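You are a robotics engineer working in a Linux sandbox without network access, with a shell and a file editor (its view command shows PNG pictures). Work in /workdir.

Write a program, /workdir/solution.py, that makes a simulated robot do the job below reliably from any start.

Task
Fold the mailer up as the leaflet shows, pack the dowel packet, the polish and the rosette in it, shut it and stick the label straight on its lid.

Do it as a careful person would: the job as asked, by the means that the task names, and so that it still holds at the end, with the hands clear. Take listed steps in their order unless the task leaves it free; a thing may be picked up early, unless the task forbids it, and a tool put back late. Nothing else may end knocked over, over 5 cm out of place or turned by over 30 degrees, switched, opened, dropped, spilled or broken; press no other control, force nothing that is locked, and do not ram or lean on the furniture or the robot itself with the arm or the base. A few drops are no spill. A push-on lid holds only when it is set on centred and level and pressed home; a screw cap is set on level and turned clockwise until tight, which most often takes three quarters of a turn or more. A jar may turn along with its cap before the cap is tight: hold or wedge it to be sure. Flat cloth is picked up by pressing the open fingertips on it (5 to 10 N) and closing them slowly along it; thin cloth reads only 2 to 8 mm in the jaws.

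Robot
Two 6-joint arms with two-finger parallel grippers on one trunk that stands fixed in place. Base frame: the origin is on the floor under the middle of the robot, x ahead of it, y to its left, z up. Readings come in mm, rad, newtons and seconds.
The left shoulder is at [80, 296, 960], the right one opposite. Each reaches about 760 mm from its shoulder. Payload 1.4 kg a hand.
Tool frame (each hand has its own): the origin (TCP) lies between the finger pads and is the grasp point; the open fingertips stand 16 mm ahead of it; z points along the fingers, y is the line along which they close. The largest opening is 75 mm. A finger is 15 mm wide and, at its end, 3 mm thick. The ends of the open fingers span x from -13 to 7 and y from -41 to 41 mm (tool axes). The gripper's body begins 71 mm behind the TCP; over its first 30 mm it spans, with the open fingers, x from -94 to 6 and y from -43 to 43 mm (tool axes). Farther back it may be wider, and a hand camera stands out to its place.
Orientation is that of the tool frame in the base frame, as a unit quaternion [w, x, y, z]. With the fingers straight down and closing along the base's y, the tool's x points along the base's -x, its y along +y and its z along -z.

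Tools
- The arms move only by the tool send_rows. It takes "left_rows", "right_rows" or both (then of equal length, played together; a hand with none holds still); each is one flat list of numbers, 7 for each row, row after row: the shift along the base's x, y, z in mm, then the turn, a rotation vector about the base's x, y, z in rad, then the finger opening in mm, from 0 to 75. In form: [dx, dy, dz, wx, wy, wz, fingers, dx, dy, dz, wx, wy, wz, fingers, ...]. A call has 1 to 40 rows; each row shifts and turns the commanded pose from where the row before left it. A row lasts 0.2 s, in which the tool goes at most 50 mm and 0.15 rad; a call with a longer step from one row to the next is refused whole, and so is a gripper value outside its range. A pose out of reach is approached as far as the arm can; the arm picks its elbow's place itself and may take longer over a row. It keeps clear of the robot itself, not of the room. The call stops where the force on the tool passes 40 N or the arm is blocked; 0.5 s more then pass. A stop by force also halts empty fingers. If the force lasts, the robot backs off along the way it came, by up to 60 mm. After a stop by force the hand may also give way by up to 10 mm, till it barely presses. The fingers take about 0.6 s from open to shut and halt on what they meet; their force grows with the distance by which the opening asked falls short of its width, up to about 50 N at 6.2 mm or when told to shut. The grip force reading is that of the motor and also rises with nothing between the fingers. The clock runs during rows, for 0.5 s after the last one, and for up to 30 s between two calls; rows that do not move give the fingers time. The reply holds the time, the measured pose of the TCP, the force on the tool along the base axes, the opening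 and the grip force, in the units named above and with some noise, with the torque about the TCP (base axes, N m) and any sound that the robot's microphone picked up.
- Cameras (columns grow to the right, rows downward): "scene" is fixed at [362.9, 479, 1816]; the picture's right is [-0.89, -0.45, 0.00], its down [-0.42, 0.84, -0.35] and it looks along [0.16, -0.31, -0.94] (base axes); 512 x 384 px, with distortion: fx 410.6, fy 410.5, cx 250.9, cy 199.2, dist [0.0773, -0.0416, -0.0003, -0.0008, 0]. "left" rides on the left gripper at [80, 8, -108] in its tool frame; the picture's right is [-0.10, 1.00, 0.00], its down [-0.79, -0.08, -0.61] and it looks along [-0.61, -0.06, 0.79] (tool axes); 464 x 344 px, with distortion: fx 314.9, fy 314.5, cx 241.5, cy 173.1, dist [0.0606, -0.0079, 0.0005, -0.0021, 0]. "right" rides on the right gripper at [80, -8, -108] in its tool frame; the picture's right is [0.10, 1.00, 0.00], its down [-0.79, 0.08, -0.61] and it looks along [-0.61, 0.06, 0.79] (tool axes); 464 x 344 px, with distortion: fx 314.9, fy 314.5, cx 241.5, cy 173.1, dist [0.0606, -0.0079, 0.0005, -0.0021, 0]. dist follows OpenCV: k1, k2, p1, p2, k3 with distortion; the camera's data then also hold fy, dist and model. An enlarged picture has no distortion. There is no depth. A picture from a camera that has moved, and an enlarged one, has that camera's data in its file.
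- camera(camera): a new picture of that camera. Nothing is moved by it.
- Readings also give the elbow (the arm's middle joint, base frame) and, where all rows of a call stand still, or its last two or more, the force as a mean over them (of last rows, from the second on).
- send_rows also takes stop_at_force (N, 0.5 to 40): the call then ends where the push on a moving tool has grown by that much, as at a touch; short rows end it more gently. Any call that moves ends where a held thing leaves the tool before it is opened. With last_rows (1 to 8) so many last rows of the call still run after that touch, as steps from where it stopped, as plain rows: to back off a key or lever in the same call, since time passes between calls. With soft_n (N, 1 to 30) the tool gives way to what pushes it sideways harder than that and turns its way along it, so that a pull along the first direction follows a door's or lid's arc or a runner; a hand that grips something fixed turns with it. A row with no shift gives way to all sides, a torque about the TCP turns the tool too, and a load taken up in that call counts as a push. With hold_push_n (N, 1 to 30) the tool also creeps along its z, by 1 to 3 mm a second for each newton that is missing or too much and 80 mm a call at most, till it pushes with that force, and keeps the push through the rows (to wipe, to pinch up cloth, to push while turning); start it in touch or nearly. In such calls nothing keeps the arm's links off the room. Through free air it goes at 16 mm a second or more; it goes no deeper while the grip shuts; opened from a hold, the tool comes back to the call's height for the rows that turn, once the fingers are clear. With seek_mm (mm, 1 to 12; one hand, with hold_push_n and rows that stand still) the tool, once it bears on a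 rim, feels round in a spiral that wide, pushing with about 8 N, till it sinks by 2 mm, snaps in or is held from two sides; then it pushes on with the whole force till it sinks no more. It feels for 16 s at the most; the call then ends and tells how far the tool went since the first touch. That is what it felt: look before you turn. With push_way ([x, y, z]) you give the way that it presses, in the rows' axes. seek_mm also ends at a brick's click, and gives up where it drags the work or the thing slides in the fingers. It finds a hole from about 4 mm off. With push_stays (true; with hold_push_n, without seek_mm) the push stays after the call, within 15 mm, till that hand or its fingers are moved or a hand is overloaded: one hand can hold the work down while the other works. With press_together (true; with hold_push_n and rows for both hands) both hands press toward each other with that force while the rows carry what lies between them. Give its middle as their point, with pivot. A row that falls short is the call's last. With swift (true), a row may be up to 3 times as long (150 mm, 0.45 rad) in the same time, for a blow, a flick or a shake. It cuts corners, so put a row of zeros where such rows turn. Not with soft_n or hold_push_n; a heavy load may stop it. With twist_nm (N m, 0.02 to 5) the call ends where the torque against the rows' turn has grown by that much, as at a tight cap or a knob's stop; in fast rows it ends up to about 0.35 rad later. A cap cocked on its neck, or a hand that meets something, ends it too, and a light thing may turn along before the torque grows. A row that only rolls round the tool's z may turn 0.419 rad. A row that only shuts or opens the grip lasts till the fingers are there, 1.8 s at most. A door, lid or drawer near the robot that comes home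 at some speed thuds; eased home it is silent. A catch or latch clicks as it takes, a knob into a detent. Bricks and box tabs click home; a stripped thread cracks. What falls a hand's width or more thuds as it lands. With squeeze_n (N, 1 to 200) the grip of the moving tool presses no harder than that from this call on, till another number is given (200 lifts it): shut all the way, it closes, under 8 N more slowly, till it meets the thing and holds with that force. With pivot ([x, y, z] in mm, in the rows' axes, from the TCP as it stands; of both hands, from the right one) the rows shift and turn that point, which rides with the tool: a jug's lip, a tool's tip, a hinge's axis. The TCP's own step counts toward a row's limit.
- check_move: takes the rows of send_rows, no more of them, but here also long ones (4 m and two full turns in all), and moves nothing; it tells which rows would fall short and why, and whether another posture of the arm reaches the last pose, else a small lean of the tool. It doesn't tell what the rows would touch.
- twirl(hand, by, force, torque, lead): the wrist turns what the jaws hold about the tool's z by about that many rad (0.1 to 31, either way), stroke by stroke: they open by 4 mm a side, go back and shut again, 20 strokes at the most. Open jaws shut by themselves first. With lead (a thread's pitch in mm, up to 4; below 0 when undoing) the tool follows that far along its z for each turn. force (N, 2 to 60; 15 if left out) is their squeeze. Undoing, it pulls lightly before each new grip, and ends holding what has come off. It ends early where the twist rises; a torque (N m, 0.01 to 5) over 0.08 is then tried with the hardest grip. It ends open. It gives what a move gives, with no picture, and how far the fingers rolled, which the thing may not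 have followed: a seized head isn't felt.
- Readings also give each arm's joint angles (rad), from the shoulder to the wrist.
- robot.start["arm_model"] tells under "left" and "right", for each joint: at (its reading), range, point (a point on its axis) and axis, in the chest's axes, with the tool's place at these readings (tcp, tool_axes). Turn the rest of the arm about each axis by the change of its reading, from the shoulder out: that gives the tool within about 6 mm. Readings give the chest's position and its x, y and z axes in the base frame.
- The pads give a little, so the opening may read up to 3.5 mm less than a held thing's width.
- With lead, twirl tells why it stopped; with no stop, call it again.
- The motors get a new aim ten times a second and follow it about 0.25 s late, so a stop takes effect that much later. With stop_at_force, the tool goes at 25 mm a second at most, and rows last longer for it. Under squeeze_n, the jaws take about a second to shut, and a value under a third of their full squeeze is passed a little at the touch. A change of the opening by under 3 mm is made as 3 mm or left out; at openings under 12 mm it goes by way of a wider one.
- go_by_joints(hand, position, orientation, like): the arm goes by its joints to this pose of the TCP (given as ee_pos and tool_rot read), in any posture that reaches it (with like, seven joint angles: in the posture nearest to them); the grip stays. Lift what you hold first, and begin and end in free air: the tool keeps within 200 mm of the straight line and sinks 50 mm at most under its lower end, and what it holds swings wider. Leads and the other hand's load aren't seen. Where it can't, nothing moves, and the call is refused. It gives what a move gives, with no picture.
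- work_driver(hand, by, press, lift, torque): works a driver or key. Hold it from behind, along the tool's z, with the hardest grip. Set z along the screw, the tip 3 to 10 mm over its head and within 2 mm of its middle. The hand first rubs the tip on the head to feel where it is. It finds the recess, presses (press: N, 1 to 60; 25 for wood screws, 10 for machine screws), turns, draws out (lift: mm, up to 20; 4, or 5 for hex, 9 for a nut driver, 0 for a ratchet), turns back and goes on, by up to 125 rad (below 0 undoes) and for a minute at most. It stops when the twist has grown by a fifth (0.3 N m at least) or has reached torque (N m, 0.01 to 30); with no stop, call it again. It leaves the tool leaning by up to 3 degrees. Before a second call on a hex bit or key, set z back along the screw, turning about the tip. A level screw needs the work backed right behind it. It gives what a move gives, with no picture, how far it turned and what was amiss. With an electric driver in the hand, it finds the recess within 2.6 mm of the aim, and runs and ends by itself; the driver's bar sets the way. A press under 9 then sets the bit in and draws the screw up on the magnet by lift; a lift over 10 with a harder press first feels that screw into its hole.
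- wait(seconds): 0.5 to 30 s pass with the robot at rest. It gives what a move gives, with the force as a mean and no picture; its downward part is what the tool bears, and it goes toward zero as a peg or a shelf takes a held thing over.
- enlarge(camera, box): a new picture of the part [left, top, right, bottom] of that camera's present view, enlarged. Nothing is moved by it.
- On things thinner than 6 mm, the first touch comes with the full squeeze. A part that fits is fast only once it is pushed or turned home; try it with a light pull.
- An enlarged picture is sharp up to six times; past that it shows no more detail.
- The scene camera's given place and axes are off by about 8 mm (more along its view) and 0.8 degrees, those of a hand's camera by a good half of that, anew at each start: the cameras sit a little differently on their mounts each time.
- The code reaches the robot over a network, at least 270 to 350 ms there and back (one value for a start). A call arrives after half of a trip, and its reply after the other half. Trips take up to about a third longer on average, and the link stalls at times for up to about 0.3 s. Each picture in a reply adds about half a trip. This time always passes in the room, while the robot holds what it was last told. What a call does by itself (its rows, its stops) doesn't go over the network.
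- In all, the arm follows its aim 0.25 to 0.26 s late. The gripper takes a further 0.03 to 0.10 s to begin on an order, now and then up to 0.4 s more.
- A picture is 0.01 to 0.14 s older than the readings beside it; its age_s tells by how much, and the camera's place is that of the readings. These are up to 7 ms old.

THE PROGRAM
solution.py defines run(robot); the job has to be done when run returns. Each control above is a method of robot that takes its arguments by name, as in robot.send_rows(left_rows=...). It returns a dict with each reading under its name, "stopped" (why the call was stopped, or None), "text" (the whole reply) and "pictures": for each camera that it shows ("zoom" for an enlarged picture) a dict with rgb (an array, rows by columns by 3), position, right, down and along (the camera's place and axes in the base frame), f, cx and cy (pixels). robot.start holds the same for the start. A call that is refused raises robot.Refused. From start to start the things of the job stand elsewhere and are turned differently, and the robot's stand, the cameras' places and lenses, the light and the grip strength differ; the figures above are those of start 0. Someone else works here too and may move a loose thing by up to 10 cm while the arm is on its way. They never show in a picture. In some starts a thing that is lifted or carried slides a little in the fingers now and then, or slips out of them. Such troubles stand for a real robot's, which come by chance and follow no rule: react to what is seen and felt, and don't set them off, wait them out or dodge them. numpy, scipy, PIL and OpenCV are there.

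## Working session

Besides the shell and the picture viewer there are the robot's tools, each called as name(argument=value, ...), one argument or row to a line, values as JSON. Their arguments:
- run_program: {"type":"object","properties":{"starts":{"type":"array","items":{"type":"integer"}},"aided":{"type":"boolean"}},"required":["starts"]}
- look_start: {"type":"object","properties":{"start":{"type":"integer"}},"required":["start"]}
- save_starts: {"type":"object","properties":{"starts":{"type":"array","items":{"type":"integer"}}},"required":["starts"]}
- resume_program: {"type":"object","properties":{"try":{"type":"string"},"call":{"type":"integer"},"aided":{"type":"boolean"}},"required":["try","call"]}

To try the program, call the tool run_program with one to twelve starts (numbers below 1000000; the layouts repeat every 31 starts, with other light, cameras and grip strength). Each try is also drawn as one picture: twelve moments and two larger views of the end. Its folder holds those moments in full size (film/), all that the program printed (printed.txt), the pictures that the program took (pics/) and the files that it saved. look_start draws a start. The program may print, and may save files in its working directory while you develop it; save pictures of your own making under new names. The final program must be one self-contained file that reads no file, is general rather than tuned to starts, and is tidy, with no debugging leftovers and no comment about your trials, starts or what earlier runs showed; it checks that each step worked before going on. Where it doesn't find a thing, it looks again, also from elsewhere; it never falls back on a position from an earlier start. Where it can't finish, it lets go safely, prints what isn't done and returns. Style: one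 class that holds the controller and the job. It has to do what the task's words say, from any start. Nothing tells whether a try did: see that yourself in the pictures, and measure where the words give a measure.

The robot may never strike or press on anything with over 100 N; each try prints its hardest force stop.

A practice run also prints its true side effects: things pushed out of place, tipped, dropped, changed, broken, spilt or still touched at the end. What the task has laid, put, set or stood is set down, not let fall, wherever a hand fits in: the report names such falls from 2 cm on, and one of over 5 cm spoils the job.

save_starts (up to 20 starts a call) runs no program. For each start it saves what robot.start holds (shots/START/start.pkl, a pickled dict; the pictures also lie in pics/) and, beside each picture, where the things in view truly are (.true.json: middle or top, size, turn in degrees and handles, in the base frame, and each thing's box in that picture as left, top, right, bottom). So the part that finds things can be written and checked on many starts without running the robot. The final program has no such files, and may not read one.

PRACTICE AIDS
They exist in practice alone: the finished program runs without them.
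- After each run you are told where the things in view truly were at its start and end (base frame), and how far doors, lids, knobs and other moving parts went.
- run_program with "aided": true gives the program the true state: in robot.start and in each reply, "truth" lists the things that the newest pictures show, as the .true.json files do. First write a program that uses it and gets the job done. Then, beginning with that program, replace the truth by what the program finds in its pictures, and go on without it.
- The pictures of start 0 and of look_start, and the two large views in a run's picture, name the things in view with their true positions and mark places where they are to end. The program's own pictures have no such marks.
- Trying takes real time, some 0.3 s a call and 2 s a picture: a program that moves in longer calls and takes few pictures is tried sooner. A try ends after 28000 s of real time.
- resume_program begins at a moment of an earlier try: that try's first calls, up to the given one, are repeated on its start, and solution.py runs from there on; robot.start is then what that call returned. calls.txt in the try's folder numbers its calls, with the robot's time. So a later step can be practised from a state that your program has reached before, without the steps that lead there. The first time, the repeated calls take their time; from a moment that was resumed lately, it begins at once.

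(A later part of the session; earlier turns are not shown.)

```bash
cd /workdir/dev; cat src/20_arm.py
```

```text
class MailerJob:
    """The controller of both arms, and the job."""

    def __init__(self, robot):
        self.robot = robot
        self.now = robot.start
        self.lens = robot.start["pictures"]
        self.rng = np.random.default_rng(0)
        self.chain, self.mount, self.fix, self.apex = {}, {}, {}, {}
        self.aim, self.command, self.friction, self.doubt, self.way, self.grip = {}, {}, {}, {}, {}, {}
        self.scene_fix, self.corrected = np.zeros(6), {hand: 0 * Z for hand in SIDES}
        self.sightings, self.away = [], list(SIDES)
        self.place, self.angles = None, dict.fromkeys(NAMES[1:], 0.0)
        self.best, self.tries, self.clicks = dict(self.angles), Counter(), 0
        self.edge, self.end, self.clutter, self.things = 0.0, -1000.0, np.zeros((0, 3)), {}
        self.label, self.feeder, self.packed = None, np.zeros((0, 3)), {}
        self.map_room()
        for hand in SIDES:
            self.chain[hand] = self.read_chain(robot.start["arm_model"][hand])
            self.fix[hand] = np.zeros(len(ARM_ERRORS))
            self.chain[hand]["zero"] += self.chain[hand]["at"] - self.solve(hand, *self.true_pose(
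                hand, self.chain[hand]["at"])[:2])[0]
            self.fix[hand] = ARM_USUAL.copy()
            self.aim[hand], self.command[hand] = self.joints(hand), self.joints(hand)
            self.friction[hand], self.doubt[hand], self.way[hand] = FRICTION.copy(), np.diag(DOUBT ** 2), np.zeros(6)
            self.grip[hand] = 75.0
            p, R = self.forward(hand, self.aim[hand])[:2]
            self.mount[hand] = R.T @ (self.lens[hand]["position"] - p), R.T @ camera_axes(self.lens[hand])

    # ---------------------------------------------------------------- kinematics

    def read_chain(self, model):
        lift = vec(*self.now["chest position"]).round(-1)
        axes, points = unit(np.array(model["axis"], float)[JOINTS]), np.array(model["point"])[JOINTS] + lift
        u, _, vt = np.linalg.svd(np.array(model["tool_axes"], float).T)
        tcp, wrist = np.array(model["tcp"]) + lift, points[4] + axes[4] * dot(points[5] - points[4], axes[4])
        foot = vec(*points[0, :2], points[1, 2])
        return dict(at=np.array(model["at"])[JOINTS], range=np.array(model["range"])[JOINTS], point=points, axis=axes,
                    tcp=tcp, R=u @ vt, foot=foot, hand=(tcp - wrist) @ u @ vt + TIP, zero=np.zeros(6),
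                    sign=np.where([1, 0, 0, 0, 1, 1], -np.sign(axes[0, 2]), 1),
                    bones=np.linalg.norm(np.diff([foot, *points[1:4], wrist], axis=0), axis=1))

    def forward(self, hand, q):
        """TCP pose by the motors' model, with the joints' points and axes."""
        c = self.chain[hand]
        R, t, points, axes = np.eye(3), np.zeros(3), [], []
        for point, axis, angle in zip(c["point"], c["axis"], q - c["at"]):
            points.append(R @ point + t)
            axes.append(R @ axis)
            R = R @ exp(axis * angle)
            t = points[-1] - R @ point
        return R @ c["tcp"] + t, R @ c["R"], np.array(points), np.array(axes)

    def true_pose(self, hand, q, fix=None):
        """Fingertip pose with the calibration applied, and its Jacobian."""
        fix = self.fix[hand] if fix is None else fix
        p, R, points, axes = self.forward(hand, q + fix[:6])
        sag = fix[18:21] * levers(p, R, points, axes) / 100
        move = sag @ cross(axes[1:4], p - points[1:4]) + fix[21:25] @ unit(np.diff(points[:5], axis=0))
        tilt = exp(fix[9:12])
        R = tilt @ exp(sag @ axes[1:4]) @ R
        tip = tilt @ (p + move - MIDDLE) + MIDDLE + fix[6:9] + R @ TIP
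        return tip, R, np.vstack([cross(axes, p + R @ TIP - points).T, axes.T])

    def solve(self, hand, tips, Rs):
        """Rough joint angles for many poses at once, and how far they keep from the joints' limits."""
        c, fix = self.chain[hand], self.fix[hand]
        tilt, (offset, upper, fore, knuckle) = exp(fix[9:12]), c["bones"] + fix[21:25]
        Rs = tilt.T @ Rs
        w = (tips - MIDDLE - fix[6:9]) @ tilt + MIDDLE - Rs @ c["hand"] - c["foot"]
        out = unit(w * [1, 1, 0])
        side, z = cross(Z, out), Rs[..., 2]
        pitch = np.arctan2(dot(z, out), z[..., 2]) % (2 * np.pi)
        r, h = dot(w, out) - offset - knuckle * np.sin(pitch), w[..., 2] - knuckle * np.cos(pitch)
        bend = np.arccos(np.clip((r * r + h * h - upper ** 2 - fore ** 2) / (2 * upper * fore), -1, 1))
        lean = np.arctan2(r, h) - np.arctan2(fore * np.sin(bend), upper + fore * np.cos(bend))
        q = np.stack([-np.arctan2(out[..., 1], out[..., 0]), lean, bend, pitch - lean - bend,
                      np.arcsin(np.clip(dot(z, side), -1, 1)),
                      np.arctan2(-dot(Rs[..., 0], side), dot(Rs[..., 1], side))], -1)
        q = q * c["sign"] + c["zero"] - fix[:6]
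        low, high = c["range"].T
        return q, np.minimum(np.minimum(q - low, high - q).min(-1), bend - 0.3)

    def balls(self, hand, q, opening):
        """Centres of the balls that cover an arm, for many joint angles at once."""
        c, fix = self.chain[hand], self.fix[hand]
        a = np.moveaxis((q + fix[:6] - c["zero"]) * c["sign"], -1, 0)[..., None]
        out = X * np.cos(a[0]) - Y * np.sin(a[0])
        side = cross(Z, out)
        bones = c["bones"] + fix[21:25]
        points = [c["foot"] + bones[0] * out]
        for length, pitch in zip(bones[1:], np.cumsum(a[1:4], 0)):
            along = out * np.sin(pitch) + Z * np.cos(pitch)
            points.append(points[-1] + length * along)
        z, y = along * np.cos(a[4]) + side * np.sin(a[4]), side * np.cos(a[4]) - along * np.sin(a[4])
        y = y * np.cos(a[5]) + cross(y, z) * np.sin(a[5])
        local = HAND[:, :3] + c["hand"] + np.multiply.outer(opening, HAND[:, 3])[..., None] * Y / 2
        links = [points[i] + u * (points[i + 1] - points[i]) + off * cross(along, side) for i, u, off, _ in ARM]
        centres = np.concatenate([points[3][..., None, :] + local @ np.stack([cross(y, z), y, z], -2),
                                  np.stack(links, -2)], -2)
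        return (centres - MIDDLE) @ exp(fix[9:12]).T + MIDDLE + fix[6:9]

    def inverse(self, hand, tip, R, q=None):
        """Joint angles for a true fingertip pose."""
        weight = vec(1, 1, 1, 120, 120, 120)
        low, high = self.chain[hand]["range"].T + [[0.03], [-0.03]]
        low[2] += 0.25
        q = np.clip(self.solve(hand, tip, R)[0] if q is None else q, low, high)
        for _ in range(30):
            p1, R1, J = self.true_pose(hand, q)
            e = np.r_[tip - p1, log(R @ R1.T)] * weight
            if np.linalg.norm(e) < 0.05:
                break
            J = J * weight[:, None]
            step = np.linalg.solve(J.T @ J + 10 * np.eye(6), J.T @ e)
            q = np.clip(q + step * min(1.0, 0.4 / np.abs(step).max()), low, high)
        if np.linalg.norm(e) > 5:
            raise Failure(f"the {hand} hand cannot reach {np.round(tip)}")
        return q

    def joints(self, hand):
        """The motors' angles, steadied with the reading of the TCP."""
        q = np.array(self.now[hand + "_joint angles"], float)[JOINTS]
        p, _, points, axes = self.forward(hand, q)
        J = cross(axes, p - points).T
        return q + J.T @ np.linalg.solve(J @ J.T + 200 ** 2 * np.eye(3), self.now[hand + "_ee_pos"] - p)

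    def links(self, hand):
        return self.joints(hand) - PLAY * self.way[hand]

    def pose(self, hand):
        return self.true_pose(hand, self.links(hand))[:2]

    def goal(self, hand):
        return self.true_pose(hand, self.aim[hand])[:2]

    def force(self, hand):
        return np.array(self.now[hand + "_wrist_force"], float)

    def width(self, hand):
        return self.now[hand + "_gripper_width"]

    # ---------------------------------------------------------------- motion

    def call(self, name, **args):
        reply = getattr(self.robot, name)(**args)
        if "left_ee_pos" in reply:
            self.now = reply
            self.clicks += "click" in reply["text"]
        return reply

    def play(self, plans, **options):
        """Send lists of (commanded joint angles, opening), one list for each hand."""
        count = max(len(plan) for plan in plans.values())
        for first in range(0, count, 40):
            args, commands = {}, {}
            for hand, plan in plans.items():
                rows, commands[hand] = [], [self.command[hand]]
                p0, R0 = self.forward(hand, self.command[hand])[:2]
                for i in range(first, min(count, first + 40)):
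                    self.command[hand], self.grip[hand] = plan[min(i, len(plan) - 1)]
                    p1, R1 = self.forward(hand, self.command[hand])[:2]
                    rows += [*(p1 - p0), *log(R1 @ R0.T), self.grip[hand]]
                    commands[hand].append(self.command[hand])
                    p0, R0 = p1, R1
                args[hand + "_rows"] = [float(v) for v in rows]
            reply = self.call("send_rows", **args, **options)
            short = re.search(r"(\w+) hand out of reach.*?row (\d+).*?short by ([\d.]+) mm", reply["text"])
            if reply["stopped"] or short:
                for hand in plans:
                    self.command[hand], self.aim[hand] = self.joints(hand), self.links(hand)
                    self.doubt[hand][:6, :6] += np.diag((4 * DOUBT[:6]) ** 2)
                    if not reply["stopped"]:
                        a, b = commands[hand][int(short[2]) - 1:][:2]
                        length = np.linalg.norm(self.forward(hand, a)[0] - self.forward(hand, b)[0])
                        self.command[hand] = b + (a - b) * min((hand == short[1]) * float(short[3]) / (length + 0.1), 1)
                reply["stopped"] = reply["stopped"] or "out of reach"
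                break
        return reply

    def burden(self, hand, q):
        """How the joints' friction scales with the weight that they bear in a posture."""
        return np.r_[1, (0.05, 0.6, 0.85) + np.abs(levers(*self.forward(hand, q))) / (400, 700, 330), 1, 1]

    def track(self, hand, path):
        """Commands that take the joints along (angles, opening, force), ahead of their friction, and ease out."""
        plan, last, at = [], self.command[hand], self.links(hand)
        lead = np.clip((last - at) / (self.friction[hand] * self.burden(hand, at) + PLAY), -1, 1)
        for q, grip, force in path:
            friction, moves = self.friction[hand] * self.burden(hand, q), np.abs(q - at) > DEADBAND
            self.way[hand] = np.where(moves, np.sign(q - at), self.way[hand])
            lead, at = np.where(moves, self.way[hand], lead), np.where(moves, q, at)
            steps = [at + lead * (friction + PLAY)]
            if force is not None:
                give = self.true_pose(hand, q)[2][:3].T @ force / STIFFNESS
                ahead = np.where(np.abs(q - self.aim[hand]) > 4e-4, lead, np.tanh(give / 0.005))
                steps = [q + give + ahead * (friction + PLAY)]
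            if not plan and np.abs(steps[0] - q + self.aim[hand] - last).max() > 0.01:
                steps.insert(0, steps[0] - q + self.aim[hand])
            for step in steps:
                (p0, R0), (p1, R1) = self.forward(hand, last)[:2], self.forward(hand, step)[:2]
                n = int(max(np.linalg.norm(p1 - p0) / 46, np.linalg.norm(log(R1 @ R0.T)) / 0.135)) + 1
                plan += [(last + (step - last) * (i + 1) / n, grip) for i in range(n)]
                last = step
            self.aim[hand] = q
        before = plan[-2][0] if len(plan) > 1 else self.command[hand]
        return plan[:-1] + [(before + share * (last - before), plan[-1][1]) for share in (0.55, 0.85, 1, 1)]

    def learn_friction(self, hand, before):
        """After a move through free air, the joints' lags show their friction and where the command truly stands."""
        q, way = self.joints(hand), self.way[hand]
        burden, inverse = way * self.burden(hand, q), np.linalg.inv(self.true_pose(hand, q)[2])
        surplus = self.command[hand] - q - burden * self.friction[hand]
        k = (np.abs(q - before) > 0.002) | (way * surplus > 0)
        H, P = np.c_[inverse, np.diag(burden)][k], self.doubt[hand] + np.diag(DRIFT ** 2)
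        noise = inverse[k] * (DOUBT[:6] / 3) ** 2 @ inverse[k].T + 0.0025 ** 2 * np.eye(k.sum())
        gain = P @ H.T @ np.linalg.inv(H @ P @ H.T + noise)
        change = gain @ surplus[k]
        self.command[hand], self.doubt[hand] = self.command[hand] - inverse @ change[:6], P - gain @ H @ P
        self.friction[hand] = np.clip(self.friction[hand] + change[6:], 0.4 * FRICTION, 2 * FRICTION)

    def trace(self, hand, stops, step):
        """Joint path along straight lines through stops of (tip, axes, opening, force); None keeps a value."""
        q, grip, path = self.aim[hand], self.grip[hand], []
        p0, R0 = self.goal(hand)
        for stop in stops:
            p1, R1, opening, force = (*stop, None, None, None)[:4]
            p1, R1 = p0 if p1 is None else p1, R0 if R1 is None else R1
            start, grip = grip, grip if opening is None else float(opening)
            spin = log(R1 @ R0.T)
            n = int(max(np.linalg.norm(p1 - p0) / step, np.linalg.norm(spin) / min(0.12, step / 100),
                        abs(grip - start) / (2 * step))) + 1
            for u in (np.arange(n) + 1) / n:
                q = self.inverse(hand, p0 + (p1 - p0) * u, exp(spin * u) @ R0, q)
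                path.append((q, start + (grip - start) * u, force))
            p0, R0 = p1, R1
        return path

    def move(self, hand, *stops, step=15.0, exact=None, rest=0, **options):
        return self.move_both({hand: stops}, step, exact, rest, **options)

    def move_both(self, stops, step=15.0, exact=None, rest=0, **options):
        """With exact (mm), the move ends in free air and is repeated till the tips are that near their goal."""
        before = {hand: self.joints(hand) for hand in stops}
        paths = {hand: self.trace(hand, way, step) for hand, way in stops.items()}
        plans = {hand: self.track(hand, path) for hand, path in paths.items()}
        reply = self.play({hand: plan + plan[-1:] * (1 if exact else rest) for hand, plan in plans.items()}, **options)
        for again in (True, True, True, False) if exact and not reply["stopped"] else ():
            plans = {}
            for hand in before:
                self.learn_friction(hand, before[hand])
                (p, R), (goal, axes) = self.pose(hand), self.goal(hand)
                if again and np.linalg.norm(np.r_[p - goal, 50 * log(R @ axes.T)]) > exact:
                    plans[hand] = self.track(hand, [(self.aim[hand], self.grip[hand], None)])
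            before = {hand: self.joints(hand) for hand in plans}
            if plans:
                self.play(plans)
        return reply

    def map_room(self, without=None):
        """Work out how far each place over the table is from all that stands on it, but for the mailer."""
        groups = [thing["points"] for name, thing in self.things.items() if name != without]
        index = np.round((np.concatenate([self.clutter, self.feeder, *groups]) - GRID[0, 0]) / (2 * CELL)).astype(int)
        free = np.ones((*GRID[::2, ::2].shape[:2], 64), bool)
        free[tuple(index[((index >= 0) & (index < free.shape)).all(1)].T)] = free[-1, -1, -1] = False
        self.room = 2 * CELL * distance_transform_edt(free).astype(np.float32) - 2

    def clearance(self, points):
        """How far points are from the robot's stand and from the things on the table."""
        x, y, z = np.moveaxis(points, -1, 0)
        plate = np.hypot(np.maximum(x - 182, 0), np.maximum(z - 865, 0))
        feet = np.hypot(np.maximum(np.hypot(x - 60, np.abs(y) - 300) - 76, 0), np.maximum(z - 985, 0))
        index = np.moveaxis(points - GRID[0, 0], -1, 0) / (2 * CELL)
        return np.min([plate, feet, map_coordinates(self.room, index, order=1, mode="nearest")], 0)

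    def gaps(self, balls, card=None, place=None, other=None, touch=0.0):
        """Each ball's distance from the table, the card, the robot's body, the other things and the other arm."""
        gap = np.hypot(np.maximum(balls[..., 2] - TABLE, 0), np.maximum(self.edge - balls[..., 0], 0))
        if card is not None:
            M, origin = box_frame(place)
            gap = np.minimum(gap, card.query((balls - origin) @ M, distance_upper_bound=100)[0] - CARD / 2)
        gap += touch
        gap[..., :UPPER_ARM] = np.minimum(gap[..., :UPPER_ARM], self.clearance(balls[..., :UPPER_ARM, :]))
        if other is not None:
            gap = np.minimum(gap, (cdist(balls.reshape(-1, 3), other) - RADII).min(1).reshape(gap.shape))
        return gap - RADII

    def surroundings(self, hand):
        other = self.balls(OTHER[hand], self.links(OTHER[hand]), self.width(OTHER[hand]))
        card = None if self.place is None else cKDTree(card_points(self.angles))
        return card, self.place, other

    def free_route(self, hand, goal, opening, load, wanted):
        """Postures that lead to a goal round whatever is in the way: two trees grow toward each other."""
        start, around = self.aim[hand], self.surroundings(hand)
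        low, high = self.chain[hand]["range"].T + [[0.1], [-0.1]]
        low[2] += 0.45

        def spare(q):
            return self.gaps(self.balls(hand, q, opening), *around) - load * (np.arange(len(RADII)) < 2)

        def advance(a, b):
            q = line(a, b, 0.035)
            needs = [np.minimum(gap + 40 * np.abs(q - end).max(1)[:, None], margin) for end, gap in ends]
            blocked = (spare(q) < np.minimum(*needs)).any(1)
            return np.r_[[a], q][blocked.argmax() * 3 // 4] if blocked.any() else b

        def backed(q, scatter):
            _, R, J = self.true_pose(hand, q)
            shift = self.rng.random(2) @ [Z, -R[:, 2]] + self.rng.normal(0, 0.25, 3)
            return q + scatter * np.clip(np.linalg.solve(J, np.r_[70 * shift, self.rng.normal(0, 0.06, 3)]), -0.6, 0.6)

        ends, trees = [(end, spare(end) - 1.5) for end in (start, goal)], ([[start]], [[goal]])
        for i in range(900):
            margin = np.interp(i, (100, 500), (wanted, 11))
            if i % 4 < 2:
                tree = trees[1 - i % 2]
                target = backed(tree[self.rng.integers(len(tree))][-1], min(i, 1))
            else:
                target = start + (goal - start) * self.rng.random() + self.rng.normal((0, -0.4, 0, 0.25, 0, 0), 0.3)
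            target, halves = np.clip(target, low, high), []
            for tree in trees[::1 if i % 2 else -1]:
                route = min(tree, key=lambda route: np.abs(route[-1] - target).sum())
                halves.append(route + [advance(route[-1], target)])
                target = halves[-1][-1]
                if np.abs(target - route[-1]).max() > 0.02:
                    tree.append(halves[-1])
            if np.array_equal(halves[0][-1], halves[1][-1]):
                route, short = (halves[0] + halves[1][-2::-1])[::1 if i % 2 else -1], [start]
                while len(route) > 1:
                    skip = next((n for n in range(len(route) - 1, 1, -1) if advance(route[0], route[n]) is route[n]), 1)
                    route = route[skip:]
                    short.append(route[0])
                return short
        raise Failure(f"the {hand} arm finds no free way")

    def travel(self, hand, goal, opening=None, load=0.0):
        """Go by the joints through free air; a load reaches that far round the fingertips."""
        opening = self.grip[hand] if opening is None else opening
        for margin in (25, 45, 60):
            route = self.free_route(hand, goal, opening, load, margin)
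            self.away = [other for other in self.away if other != hand] + [hand]
            path = [(q, opening, None) for a, b in zip(route, route[1:]) for q in line(a, b, 0.075)]
            plan, before = self.track(hand, path), self.joints(hand)
            if not self.play({hand: plan + plan[-1:]})["stopped"]:
                return self.learn_friction(hand, before)
        raise Failure(f"the {hand} arm met something on its way")

    def go(self, hand, tip, R, opening=None, load=0.0):
        self.travel(hand, self.inverse(hand, tip, R), opening, load)

    def park(self, *hands):
        """Take these hands aside, the one that moved last first."""
        for hand in [hand for hand in self.away[::-1] if hand in hands]:
            out = vec(0.45, -0.9 * SIDES[hand], 0)
            self.go(hand, self.chain[hand]["foot"] + 270 * out, turn(Z, heading(out)) @ DOWN)
            self.away.remove(hand)
            self.fix[hand][6:9] -= self.corrected[hand]
            self.corrected[hand] = 0 * Z
```

```bash
cd /workdir/dev; cat src/30_vision.py src/40_find.py
```

```text
    # ---------------------------------------------------------------- pictures

    def camera_pose(self, hand, q, fix=None):
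        fix = self.fix[hand] if fix is None else fix
        tip, R, _ = self.true_pose(hand, q, fix)
        place, axes = self.mount[hand]
        return tip + R @ (place + fix[12:15] - TIP), R @ axes @ exp(fix[15:18])

    def scene_pose(self, fix=None):
        fix = self.scene_fix if fix is None else fix
        return self.lens["scene"]["position"] + fix[:3], camera_axes(self.lens["scene"]) @ exp(fix[3:])

    def look(self, hand=None, box=None):
        """A picture of a hand's camera or the scene's, with its calibrated pose and the parts that the robot hides."""
        name = hand or "scene"
        if box is None:
            pic = self.call("camera", camera=name)["pictures"][name]
        else:
            pic = self.call("enlarge", camera=name, box=[int(v) for v in box])["pictures"]["zoom"]
        pic["hand"], pic["q"] = hand, hand and self.links(hand)
        pic["at"], pic["R"] = self.camera_pose(hand, pic["q"]) if hand else self.scene_pose()
        pic["hidden"], pic["doubt"] = self.robot_mask(pic), (2.5, 0.008) if hand else (0.1, 1e-4)
        rgb = cv2.GaussianBlur(pic["rgb"].astype(np.float32), (0, 0), 0.7)
        pic["warmth"], pic["light"] = 1.25 * rgb[..., 0] - rgb[..., 2], 100 * np.log(rgb.mean(2) + 20)
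        return pic

    def zoom(self, point, width):
        """An enlarged scene picture that spans about this many mm round a point."""
        lens, (at, R) = self.lens["scene"], self.scene_pose()
        size = np.array(lens["rgb"].shape[1::-1])
        half = size * np.clip(width * lens["f"] / np.linalg.norm(point - at) / size[0], 1 / 6, 1) / 2
        middle = np.clip(pixel((point - at) @ R, lens), half, size - half)
        return self.look(box=[*(middle - half), *(middle + half)])

    def robot_mask(self, pic):
        mask, own = np.zeros(pic["rgb"].shape[:2], np.uint8), pic["hand"]
        if own:
            fix, (place, axes) = self.fix[own], self.mount[own]
            profile = [(-8, 3, 17), (-28, 7, -11), (-53, 19, -41), (-92, 27, -58), (-92, 27, -65)]
            for s, pair in product((1, -1), zip(profile, profile[1:])):
                corners = [(x, s * (self.width(own) / 2 + y), z) for back, thick, z in pair
                           for x in (6, back) for y in (0, thick)]
                uv = pixel((corners - place - fix[12:15]) @ axes @ exp(fix[15:18]), pic)
                cv2.fillConvexPoly(mask, cv2.convexHull(uv.astype(np.int32)), 1)
            mask[int(pic["cy"] + 0.37 * pic["f"]):] = 1
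            mask = cv2.dilate(mask, disc(7 if own in self.apex else 15))
        for hand in SIDES.keys() - {own}:
            d = (self.balls(hand, self.links(hand), self.width(hand)) - pic["at"]) @ pic["R"]
            for point, radius in zip(d, RADII + 6):
                if point[2] > 0.5 * np.linalg.norm(point):
                    size = pic["f"] * radius * np.linalg.norm(point) / point[2] ** 2
                    cv2.circle(mask, tuple(int(v) for v in pixel(point, pic)), int(size), 1, -1)
        return mask

    def outline(self, pic, eye, R, frames):
        """The card's edges in view: panels, points, pixels, ways along and out in the picture, and their kinds."""
        axes, shifts = (np.array(part)[OWNER] for part in zip(*frames.values()))
        P, N = np.einsum("nij,nj->ni", axes, RIM) + shifts, np.einsum("nij,nj->ni", axes, OUTWARD)
        sight = unit(eye - P)
        face = axes[..., 2] * np.sign(dot(sight, axes[..., 2]))[:, None]
        depth, cut_face = (P - eye) @ R[:, 2], CUT * np.maximum(dot(sight, N), 0)
        fluted = (np.abs(OUTWARD[:, 1]) > 0.75) & (CARD * cut_face * pic["f"] > 1.5 * depth)
        P = P + CARD / 2 * face * np.where(fluted, 0, np.where(cut_face > 0, -1, 1))[:, None]
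        uv = pixel((P - eye) @ R, pic)
        k = np.flatnonzero((depth > 30) & (sample(pic["hidden"], uv, 1) == 0) & (CUT | (dot(sight, face) > 0.12)))
        first, far = cast(eye, P[k] - 0.5 * N[k] - eye, frames)
        k = k[(first == OWNER[k]) | ((far - 1) * depth[k] > -2)]
        d, uv, face, N = (P[k] - eye) @ R, uv[k], face[k], N[k]
        along = pixel(d + cross(N, face) @ R, pic) - uv
        out = unit(along[:, ::-1] * [1, -1] + 1e-9)
        beyond = np.where((dot(sight[k], face) > 0.2)[:, None], N, -face)
        out *= np.sign(dot(pixel(d + beyond @ R, pic) - uv, out))[:, None]
        behind, far = cast(eye, rays(uv + out * 1.3 * pic["f"] / d[:, 2:], {**pic, "R": R}), frames)
        gap = far - np.linalg.norm(d, axis=1)
        slant = np.abs(dot(face, np.array([axes[:, 2] for axes, _ in frames.values()])[behind]))
        kind = np.where(fluted[k], FLUTES, np.where(behind < 0, BARE, SHADE))
        seen = (kind != SHADE) | (behind != OWNER[k]) & ((gap > 10) | CUT[k] & (gap > -4) & (slant < 0.9))
        return dict(panel=OWNER[k][seen], point=P[k][seen], uv=uv[seen], along=along[seen], out=out[seen], kind=kind[seen])

    @staticmethod
    def evidence(pic, edges, reach):
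        """How clearly the picture shows each edge at offsets across its expected place; 1 is just enough."""
        offsets = np.arange(-reach - 1, reach + 1.01, 0.5)
        across = edges["uv"][:, None] + offsets[:, None] * edges["out"][:, None]
        bare, shade, flutes = (edges["kind"] == kind for kind in (BARE, SHADE, FLUTES))
        found = np.zeros((len(across), len(offsets) - 4))
        warmth, light = sample(pic["warmth"], across[bare], np.nan), sample(pic["light"], across[shade], np.nan)
        found[bare], found[shade] = (warmth[:, :-4] - warmth[:, 4:]) / 10, np.abs(light[:, :-4] - light[:, 4:]) / 6
        along = np.arange(-4.5, 4.6, 1.5)[:, None, None, None] * edges["along"][flutes, None]
        light = sample(pic["light"], across[flutes] + along, np.nan)
        ripple = np.nan_to_num(np.sqrt(np.mean(np.diff(light, 2, axis=0) ** 2, 0)))
        found[flutes] = uniform_filter1d(ripple, 5, axis=1)[:, 2:-2] / 6
        return offsets[2:-2], np.nan_to_num(found) * (sample(pic["hidden"], across[:, 2:-2], 1) == 0)

    def fit_edges(self, pics, reaches, shift=(0, 0), hinges=None, start=None):
        """Fit the mailer's place, some folds and the cameras' poses to pictures, each within its spread."""
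        hinges, start = hinges or {}, start or dict(place=self.place, angles=self.angles)
        n = 3 + len(hinges)
        spread = np.r_[shift[0], shift[0], shift[1], list(hinges.values()),
                       np.repeat([pic["doubt"] for pic in pics], 3)] + 1e-6
        x = np.zeros(len(spread))
        x[n:n + len(start.get("mounts", ()))] = start.get("mounts", ())

        def state():
            M, origin = box_frame(start["place"] + x[:3])
            folds = {name: start["angles"][name] + a for name, a in zip(hinges, x[3:])}
            return start["place"] + x[:3], {**start["angles"], **folds}, [
                ((pic["at"] + pic["R"] @ own[:3] - origin) @ M, M.T @ pic["R"] @ exp(own[3:]))
                for pic, own in zip(pics, x[n:].reshape(-1, 6))]

        for reach in reaches:
            (place, angles, cameras), rows = state(), []
            frames = panel_frames(angles)
            for i, (pic, (eye, R)) in enumerate(zip(pics, cameras)):
                edges = self.outline(pic, eye, R, frames)
                offsets, clear = self.evidence(pic, edges, reach)
                j = np.argmax(np.minimum(clear, 3 + clear / 4) * np.exp(-0.5 * (offsets / reach) ** 2), 1)
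                j = j.clip(1, len(offsets) - 2)
                a, b, c = (clear[np.arange(len(j)), j + step] for step in (-1, 0, 1))
                offset = offsets[j] + 0.5 * np.clip(0.5 * (a - c) / np.minimum(a - 2 * b + c, -1e-3), -1, 1)
                P, d = edges["point"], (edges["point"] - eye) @ R
                moves = [*(box_frame(place)[0][:2] @ R), np.radians(cross(Z, P)) @ R]
                for name in hinges:
                    axes, t = frames[name]
                    swing = cross(axes @ PANELS[name]["axis"], P - axes @ PANELS[name]["hinge"] - t)
                    moves.append(np.radians(swing) @ R * RIDES[name][edges["panel"], None])
                moves += [-axis for axis in (X, Y, Z)] + [-cross(axis, d) for axis in (X, Y, Z)]
                J = np.zeros((len(P), len(x)))
                J[:, np.r_[:n, n + 6 * i:n + 6 * i + 6]] = np.stack(
                    [dot(pixel(d + 1e-5 * move, pic) - edges["uv"], edges["out"]) / 1e-5 for move in moves], 1)
                weight = (b > 1) * np.where(edges["kind"] == SHADE, 0.08, 0.25)
                rows.append((J, offset, weight, np.maximum(1.2, 0.8 * pic["f"] / d[:, 2]), edges["panel"], b))
            J, offset, weight, leeway, panel, clear = (np.concatenate(part) for part in zip(*rows))
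            change = np.zeros(len(x))
            for _ in range(6):
                w = weight / (1 + ((offset - J @ change) / max(0.5, reach / 5)) ** 2) / max(0.5, reach / 3) ** 2
                H = J.T @ (J * w[:, None])
                change = np.linalg.solve(H + np.diag(spread ** -2), J.T @ (w * offset) - x * spread ** -2)
            x += change
        place, angles, cameras = state()
        return dict(place=place, angles=angles, cameras=cameras, mounts=x[n:], H=H, panel=panel,
                    spread=dict(zip(hinges, np.sqrt(np.diag(np.linalg.inv(H + np.diag(spread ** -2))))[3:])),
                    hit=np.clip(clear - 0.5, 0, 1) * (np.abs(offset - J @ change) < leeway))

    # ---------------------------------------------------------------- calibration

    def sight(self, pic):
        """Add a picture of the flat blank to the calibration's data."""
        fit = self.fit_edges([{**pic, "doubt": (20, 0.08)}], (30, 20, 12, 8, 5, 3, 2, 2))
        if fit["hit"].sum() < max(50, (0.7 if pic["hand"] else 0.4) * len(fit["hit"])):
            return False
        slack, (eye, R) = np.repeat((0.5, 0.002) if pic["hand"] else (0.1, 1e-4), 3), fit["cameras"][0]
        spread = np.linalg.inv(fit["H"][3:, 3:] + np.diag(np.repeat((1e-3, 10.0), 3))) + np.diag(slack ** 2)
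        self.sightings.append(dict(hand=pic["hand"], q=pic["q"], eye=eye, R=R,
                                   weight=np.linalg.cholesky(np.linalg.inv(spread)).T))
        return True

    def find_apexes(self, hand, pics):
        """The two fingertips' pixels, from pictures in which card lies behind them."""
        image = np.max([pic["warmth"] for pic in pics], 0)
        place, axes = self.mount[hand]
        found = []
        for s in (1, -1):
            point = vec(4, s * (self.width(hand) / 2 + 1.3), 16)
            u, v = pixel((point - place) @ axes, self.lens[hand]).astype(int)
            patch = cv2.resize(image[v - 30:v + 40, u - 30:u + 30], None, fx=4, fy=4, interpolation=cv2.INTER_CUBIC)
            dark = (patch < np.percentile(patch, [3, 60]).mean()).astype(np.uint8)
            _, labels, stats, _ = cv2.connectedComponentsWithStats(dark)
            ys, xs = np.nonzero(labels == 1 + np.argmax(stats[1:, cv2.CC_STAT_AREA]))
            top = ys < ys.min() + 10
            if ys.min() == 0 or np.ptp(xs[top]) > 50:
                return
            found.append((point, vec(u - 30 + (xs[top].mean() + 0.5) / 4 - 0.5, v - 30 + ys.min() / 4 - 0.5)))
        self.apex[hand] = found

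    def calibrate(self):
        """Fit both arms' errors, the cameras' mounts and the blank's place to all sightings."""
        n = len(ARM_ERRORS)
        scale = np.r_[ARM_ERRORS, ARM_ERRORS, [9.0] * 3, [0.012] * 3, 100, 100, 30]
        usual = np.r_[ARM_USUAL, ARM_USUAL, np.zeros(6), self.place]

        def split(y):
            x = usual + y * scale
            return {"left": x[:n], "right": x[n:2 * n]}, x[2 * n:-3], x[-3:]

        def misfit(y):
            fixes, scene_fix, place = split(y)
            (M, origin), out = box_frame(place), [y]
            for s in self.sightings:
                at, R = self.camera_pose(s["hand"], s["q"], fixes[s["hand"]]) if s["hand"] else self.scene_pose(scene_fix)
                e = s["weight"] @ np.r_[((at - origin) @ M - s["eye"]) @ s["R"], log(s["R"].T @ M.T @ R)]
                out.append(e / (1 + e @ e / 30) ** 0.25)
            for hand, found in self.apex.items():
                for point, uv in found:
                    d = (point - self.mount[hand][0] - fixes[hand][12:15]) @ self.mount[hand][1] @ exp(fixes[hand][15:18])
                    out.append((pixel(d, self.lens[hand]) - uv) / 0.4)
            return np.concatenate(out)

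        start = (np.r_[self.fix["left"], self.fix["right"], self.scene_fix, self.place] - usual) / scale
        fit = least_squares(misfit, start, max_nfev=8, xtol=1e-3, ftol=1e-3)
        self.fix, self.scene_fix, self.place = split(fit.x)
        return fit.cost

    def views(self, hand, target, spread, distances, count=4000):
        """Random postures whose camera looks at about a point: joint angles, camera places and axes."""
        place, axes = self.mount[hand]
        Rs = leaning(self.rng, 55, count)
        gaze = Rs @ axes @ unit(vec(0, -0.22, 1))
        eyes = target + self.rng.uniform(-spread, spread, (count, 3)) * [1, 1, 0]
        eyes -= gaze * self.rng.uniform(*distances, (count, 1))
        q, slack = self.solve(hand, eyes - Rs @ (place - TIP), Rs)
        k = np.flatnonzero((slack > 0.2) & (gaze[:, 2] < -0.5))
        k = k[self.gaps(self.balls(hand, q[k], self.grip[hand]), *self.surroundings(hand)).min(1) > 35]
        return q[k], eyes[k], Rs[k] @ axes

    def in_view(self, hand, points, eyes, Rs):
        """Which points fall into the part of the picture that is free of the fingers, for each of the views."""
        lens = self.lens[hand]
        d = (points - eyes[:, None]) @ Rs
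        uv = pixel(d, lens)
        return (d[..., 2] > 60) & (uv > 10).all(-1) & (uv < (2 * lens["cx"] - 20, 1.1 * lens["cy"])).all(-1)

    def survey(self, hand, count=10):
        """Photograph the flat blank from varied postures of this hand, and calibrate."""
        M, origin = box_frame(self.place)
        rim = np.concatenate([panel["rim"][::3] for panel in PANELS.values()]) @ M.T + origin
        q, eyes, Rs = self.views(hand, origin + M @ BALANCE, 90, (230, 400))
        seen = self.in_view(hand, rim, eyes, Rs) & (np.linalg.norm(rim - eyes[:, None], axis=-1) < 480)
        shares = seen.mean(1) * (Rs[:, 2, 2] < -0.6)
        k = np.flatnonzero(shares > min(0.3, 0.5 * shares.max()))[:8 * count]
        if len(k) < count:
            raise Failure(f"the {hand} camera cannot see the blank")
        q, scale, chosen = q[k], vec(2, 2, 1, 1, 1, 0.6), [np.argmax(shares[k])]
        while len(chosen) < count:
            chosen.append(np.argmax(cdist(q * scale, q[chosen] * scale).min(1)))
        pics, good = [], 0
        while chosen:
            nearest = min(chosen, key=lambda i: np.abs(q[i] - self.aim[hand]).max()) if pics else chosen[0]
            chosen.remove(nearest)
            self.travel(hand, q[nearest], 75)
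            pics.append(self.look(hand))
            good += self.sight(pics[-1])
            if len(pics) in (1, 3):
                self.calibrate()
        self.find_apexes(hand, pics)
        cost = self.calibrate()
        return good, cost

    # ---------------------------------------------------------------- finding things

    def tints(self, pic):
        """How much lighter, redder and yellower than the table each pixel is."""
        tone = np.log(cv2.GaussianBlur(pic["rgb"].astype(np.float32), (0, 0), 0.7) + 12)
        zone = GRID[::4, ::4]
        zone = zone[(np.abs(zone[..., 0] - max(self.edge, 330) - 170) < 160) & (np.abs(zone[..., 1] - 100) < 500)]
        uv = project(zone, pic)
        u, v = uv[(sample(pic["hidden"], uv, 1) == 0) & ((zone - pic["at"]) @ pic["R"][:, 2] > 50)].astype(int).T
        tones = tone[v, u] if len(u) > 20 else tone[pic["hidden"] == 0]
        r, g, b = np.moveaxis(tone - np.median(tones[tones.mean(1) <= np.percentile(tones.mean(1), 60)], 0), -1, 0)
        return (r + g + b) / 3, r - g, g - b

    def find_blank(self, pic, yaws=range(-180, 180, 4)):
        """The mailer's place, by its shape among all that is coloured like card."""
        _, red, yellow = self.tints(pic)
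        card = np.clip(np.minimum(red / 0.08, yellow / 0.12), 0, 1) - 0.5
        view = sample(card * (pic["hidden"] == 0), project(GRID, pic)).astype(np.float32)
        points, best = card_points(self.angles) - BALANCE, (-1, None)
        sight = (MIDDLE if self.place is None else box_frame(self.place)[1]) - pic["at"]
        for yaw in yaws:
            shape, turned = np.zeros((161, 161), np.uint8), points @ turn(Z, yaw).T
            shape[tuple(np.round(80 + (turned - np.outer(turned[:, 2], sight / sight[2]))[:, :2] / CELL).astype(int).T)] = 1
            shape = cv2.morphologyEx(shape, cv2.MORPH_CLOSE, disc(2))
            kernel = 2.5 * shape - 1.5 * cv2.dilate(shape, disc(5))
            scores = cv2.filter2D(view, -1, kernel / np.abs(kernel).sum(), borderType=cv2.BORDER_CONSTANT)
            if scores.max() > best[0]:
                middle = GRID.reshape(-1, 3)[scores.argmax()] - turn(Z, yaw) @ BALANCE
                best = scores.max(), vec(middle[0], middle[1], yaw)
        return best[1] if best[0] > 0.2 else None

    def card_mask(self, pic):
        M, origin = box_frame(self.place)
        mask = np.zeros(pic["hidden"].shape, np.uint8)
        for name, (R, t) in panel_frames(self.angles).items():
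            points = (PANELS[name]["rim"] @ R.T + t) @ M.T + origin
            points = points[(points - pic["at"]) @ pic["R"][:, 2] > 30]
            if len(points) > 2:
                cv2.fillConvexPoly(mask, hull(project(points, pic)).astype(np.int32), 1)
        return cv2.dilate(mask, disc(int(8 * pic["f"] / np.linalg.norm(origin - pic["at"])) + 1))

    def find_table(self, pic):
        """The table's front edge and its right end: the first long straight steps out from the blank."""
        light, red, yellow = self.tints(pic)
        plain = (np.hypot(red, yellow) < 0.2) & (pic["hidden"] == 0) & (self.card_mask(pic) == 0)
        view = sample(np.where(plain, light, np.nan), project(GRID, pic), np.nan)

        def first_step(rows, start):
            steps = np.ma.masked_invalid(rows[:-3] - rows[3:])
            sizes = np.where(steps.count(1) > 15, np.ma.median(np.abs(steps), 1).filled(0), 0)[:start]
            found = np.flatnonzero(sizes > 0.12)
            low = max(found[-1] - 5, 0) if len(found) else 0
            return low + np.argmax(sizes[low:low + 6]) + 1.5

        M, origin = box_frame(self.place)
        row, column = ((origin + M @ BALANCE - GRID[0, 0])[:2] / CELL).astype(int)
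        front = first_step(view[:, 110:320], row)
        end = first_step(view[int(front) + 5:int(front) + 130].T, column - 60)
        self.edge, self.end = GRID[0, 0, :2] + CELL * vec(front, end)

    def find_label(self, pic):
        """The label's middle and the heading of its free end, where the barcode is; None if it is not in view."""
        light, red, yellow = self.tints(pic)
        paper = (light > 0.55) & (np.hypot(red, yellow) < 0.2) & (pic["hidden"] == 0)
        best = (12, None)
        for contour in blobs(paper):
            points = hull(on_plane(hull(contour), pic, TABLE + FEEDER[2])[:, :2])
            middle, size, yaw = cv2.minAreaRect(points)
            misfit = np.linalg.norm(np.sort(size) - LABEL) + 50 * (1 - cv2.contourArea(points) / (np.prod(size) + 1))
            if misfit < best[0] and middle[0] > self.edge - 30:
                best = misfit, (vec(*middle, TABLE + FEEDER[2]), yaw + 90 * (size[0] < size[1]))
        if best[1] is None:
            return None
        middle, yaw = best[1]
        strip = block(26 * X, (20, 36, 0))[:, :2]
        ends = [sample(light, project(np.c_[strip, 0 * strip[:, 0]] @ turn(Z, a).T + middle, pic)).mean()
                for a in (yaw, yaw + 180)]
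        return middle, wrap(yaw + 180 * np.argmin(ends))

    def find_things(self, pic):
        """The things to pack that lie on the table in this picture, by their colours and outlines."""
        light, red, yellow = self.tints(pic)
        free = (pic["hidden"] == 0) & (self.card_mask(pic) == 0)
        found = {}
        for contour in blobs(((red + yellow > 0.16) | (light > 0.55)) & free):
            seen, inside = hull(contour), filled(light.shape, contour)
            middle = on_plane(np.argwhere(filled(light.shape, seen)).mean(0)[::-1], pic, TABLE + 9.5)
            coloured = inside & (red + yellow > 0.16)
            if not (self.edge < middle[0] < 850 and middle[1] > self.end and coloured.sum() > 0.3 * inside.sum()):
                continue
            hue = np.degrees(np.arctan2(yellow[coloured].mean(), red[coloured].mean()))
            white = (inside & (light > 0.8) & (red + yellow < 0.35)).sum() / inside.sum()
            name = "polish" if hue < 25 else "dowel packet" if hue > 66 or white > 0.15 else "rosette"
            for yaw in range(0, 180, 3) if THINGS[name][1] else [0]:
                points = block(middle, THINGS[name], yaw)
                model = hull(project(points, pic))
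                shared = cv2.intersectConvexConvex(seen, model)[0]
                match = shared / (cv2.contourArea(seen) + cv2.contourArea(model) - shared)
                if match > found.get(name, {}).get("match", 0.6):
                    found[name] = dict(match=match, middle=middle, yaw=yaw, points=points, hue=hue, white=white)
        return found

    def find_clutter(self, pic):
        """Points over all else that stands on the table; what is large may be as tall as its outline allows."""
        light, red, yellow = self.tints(pic)
        known = self.card_mask(pic) | pic["hidden"]
        for points in [thing["points"] for thing in self.things.values()] + [self.feeder] * (len(self.feeder) > 0):
            known |= cv2.dilate(filled(known.shape, hull(project(points, pic))).astype(np.uint8), disc(3))
        mask = (((np.hypot(red, yellow) > 0.15) | (light > 0.5)) & (known == 0)).astype(np.uint8)
        mask = cv2.morphologyEx(cv2.morphologyEx(mask, cv2.MORPH_CLOSE, disc(2)), cv2.MORPH_OPEN, disc(1))
        view = (sample(mask, project(GRID, pic)) > 0) & (GRID[..., 0] > self.edge + 12) & (GRID[..., 1] > self.end + 12)
        points = [np.zeros((0, 3))]
        for contour in blobs(view):
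            column = GRID[::3, ::3][cv2.dilate(filled(view.shape, contour).astype(np.uint8), disc(1))[::3, ::3] > 0]
            points += [column + 10 * Z, column + 25 * Z]
            for z in range(40, 400, 15) if len(column) > 80 else ():
                column = column[sample(cv2.dilate(mask, disc(3)), project(column + z * Z, pic), 1) > 0]
                points.append(column + z * Z)
        self.clutter = np.concatenate(points)
        self.map_room()

    def note_label(self, found):
        self.label = found
        self.feeder = block(found[0] - 43 * turn(Z, found[1]) @ X, FEEDER, found[1])
        self.feeder = np.r_[self.feeder, block(found[0], (*LABEL[::-1], 0), found[1]) + FEEDER[2] * Z]
```

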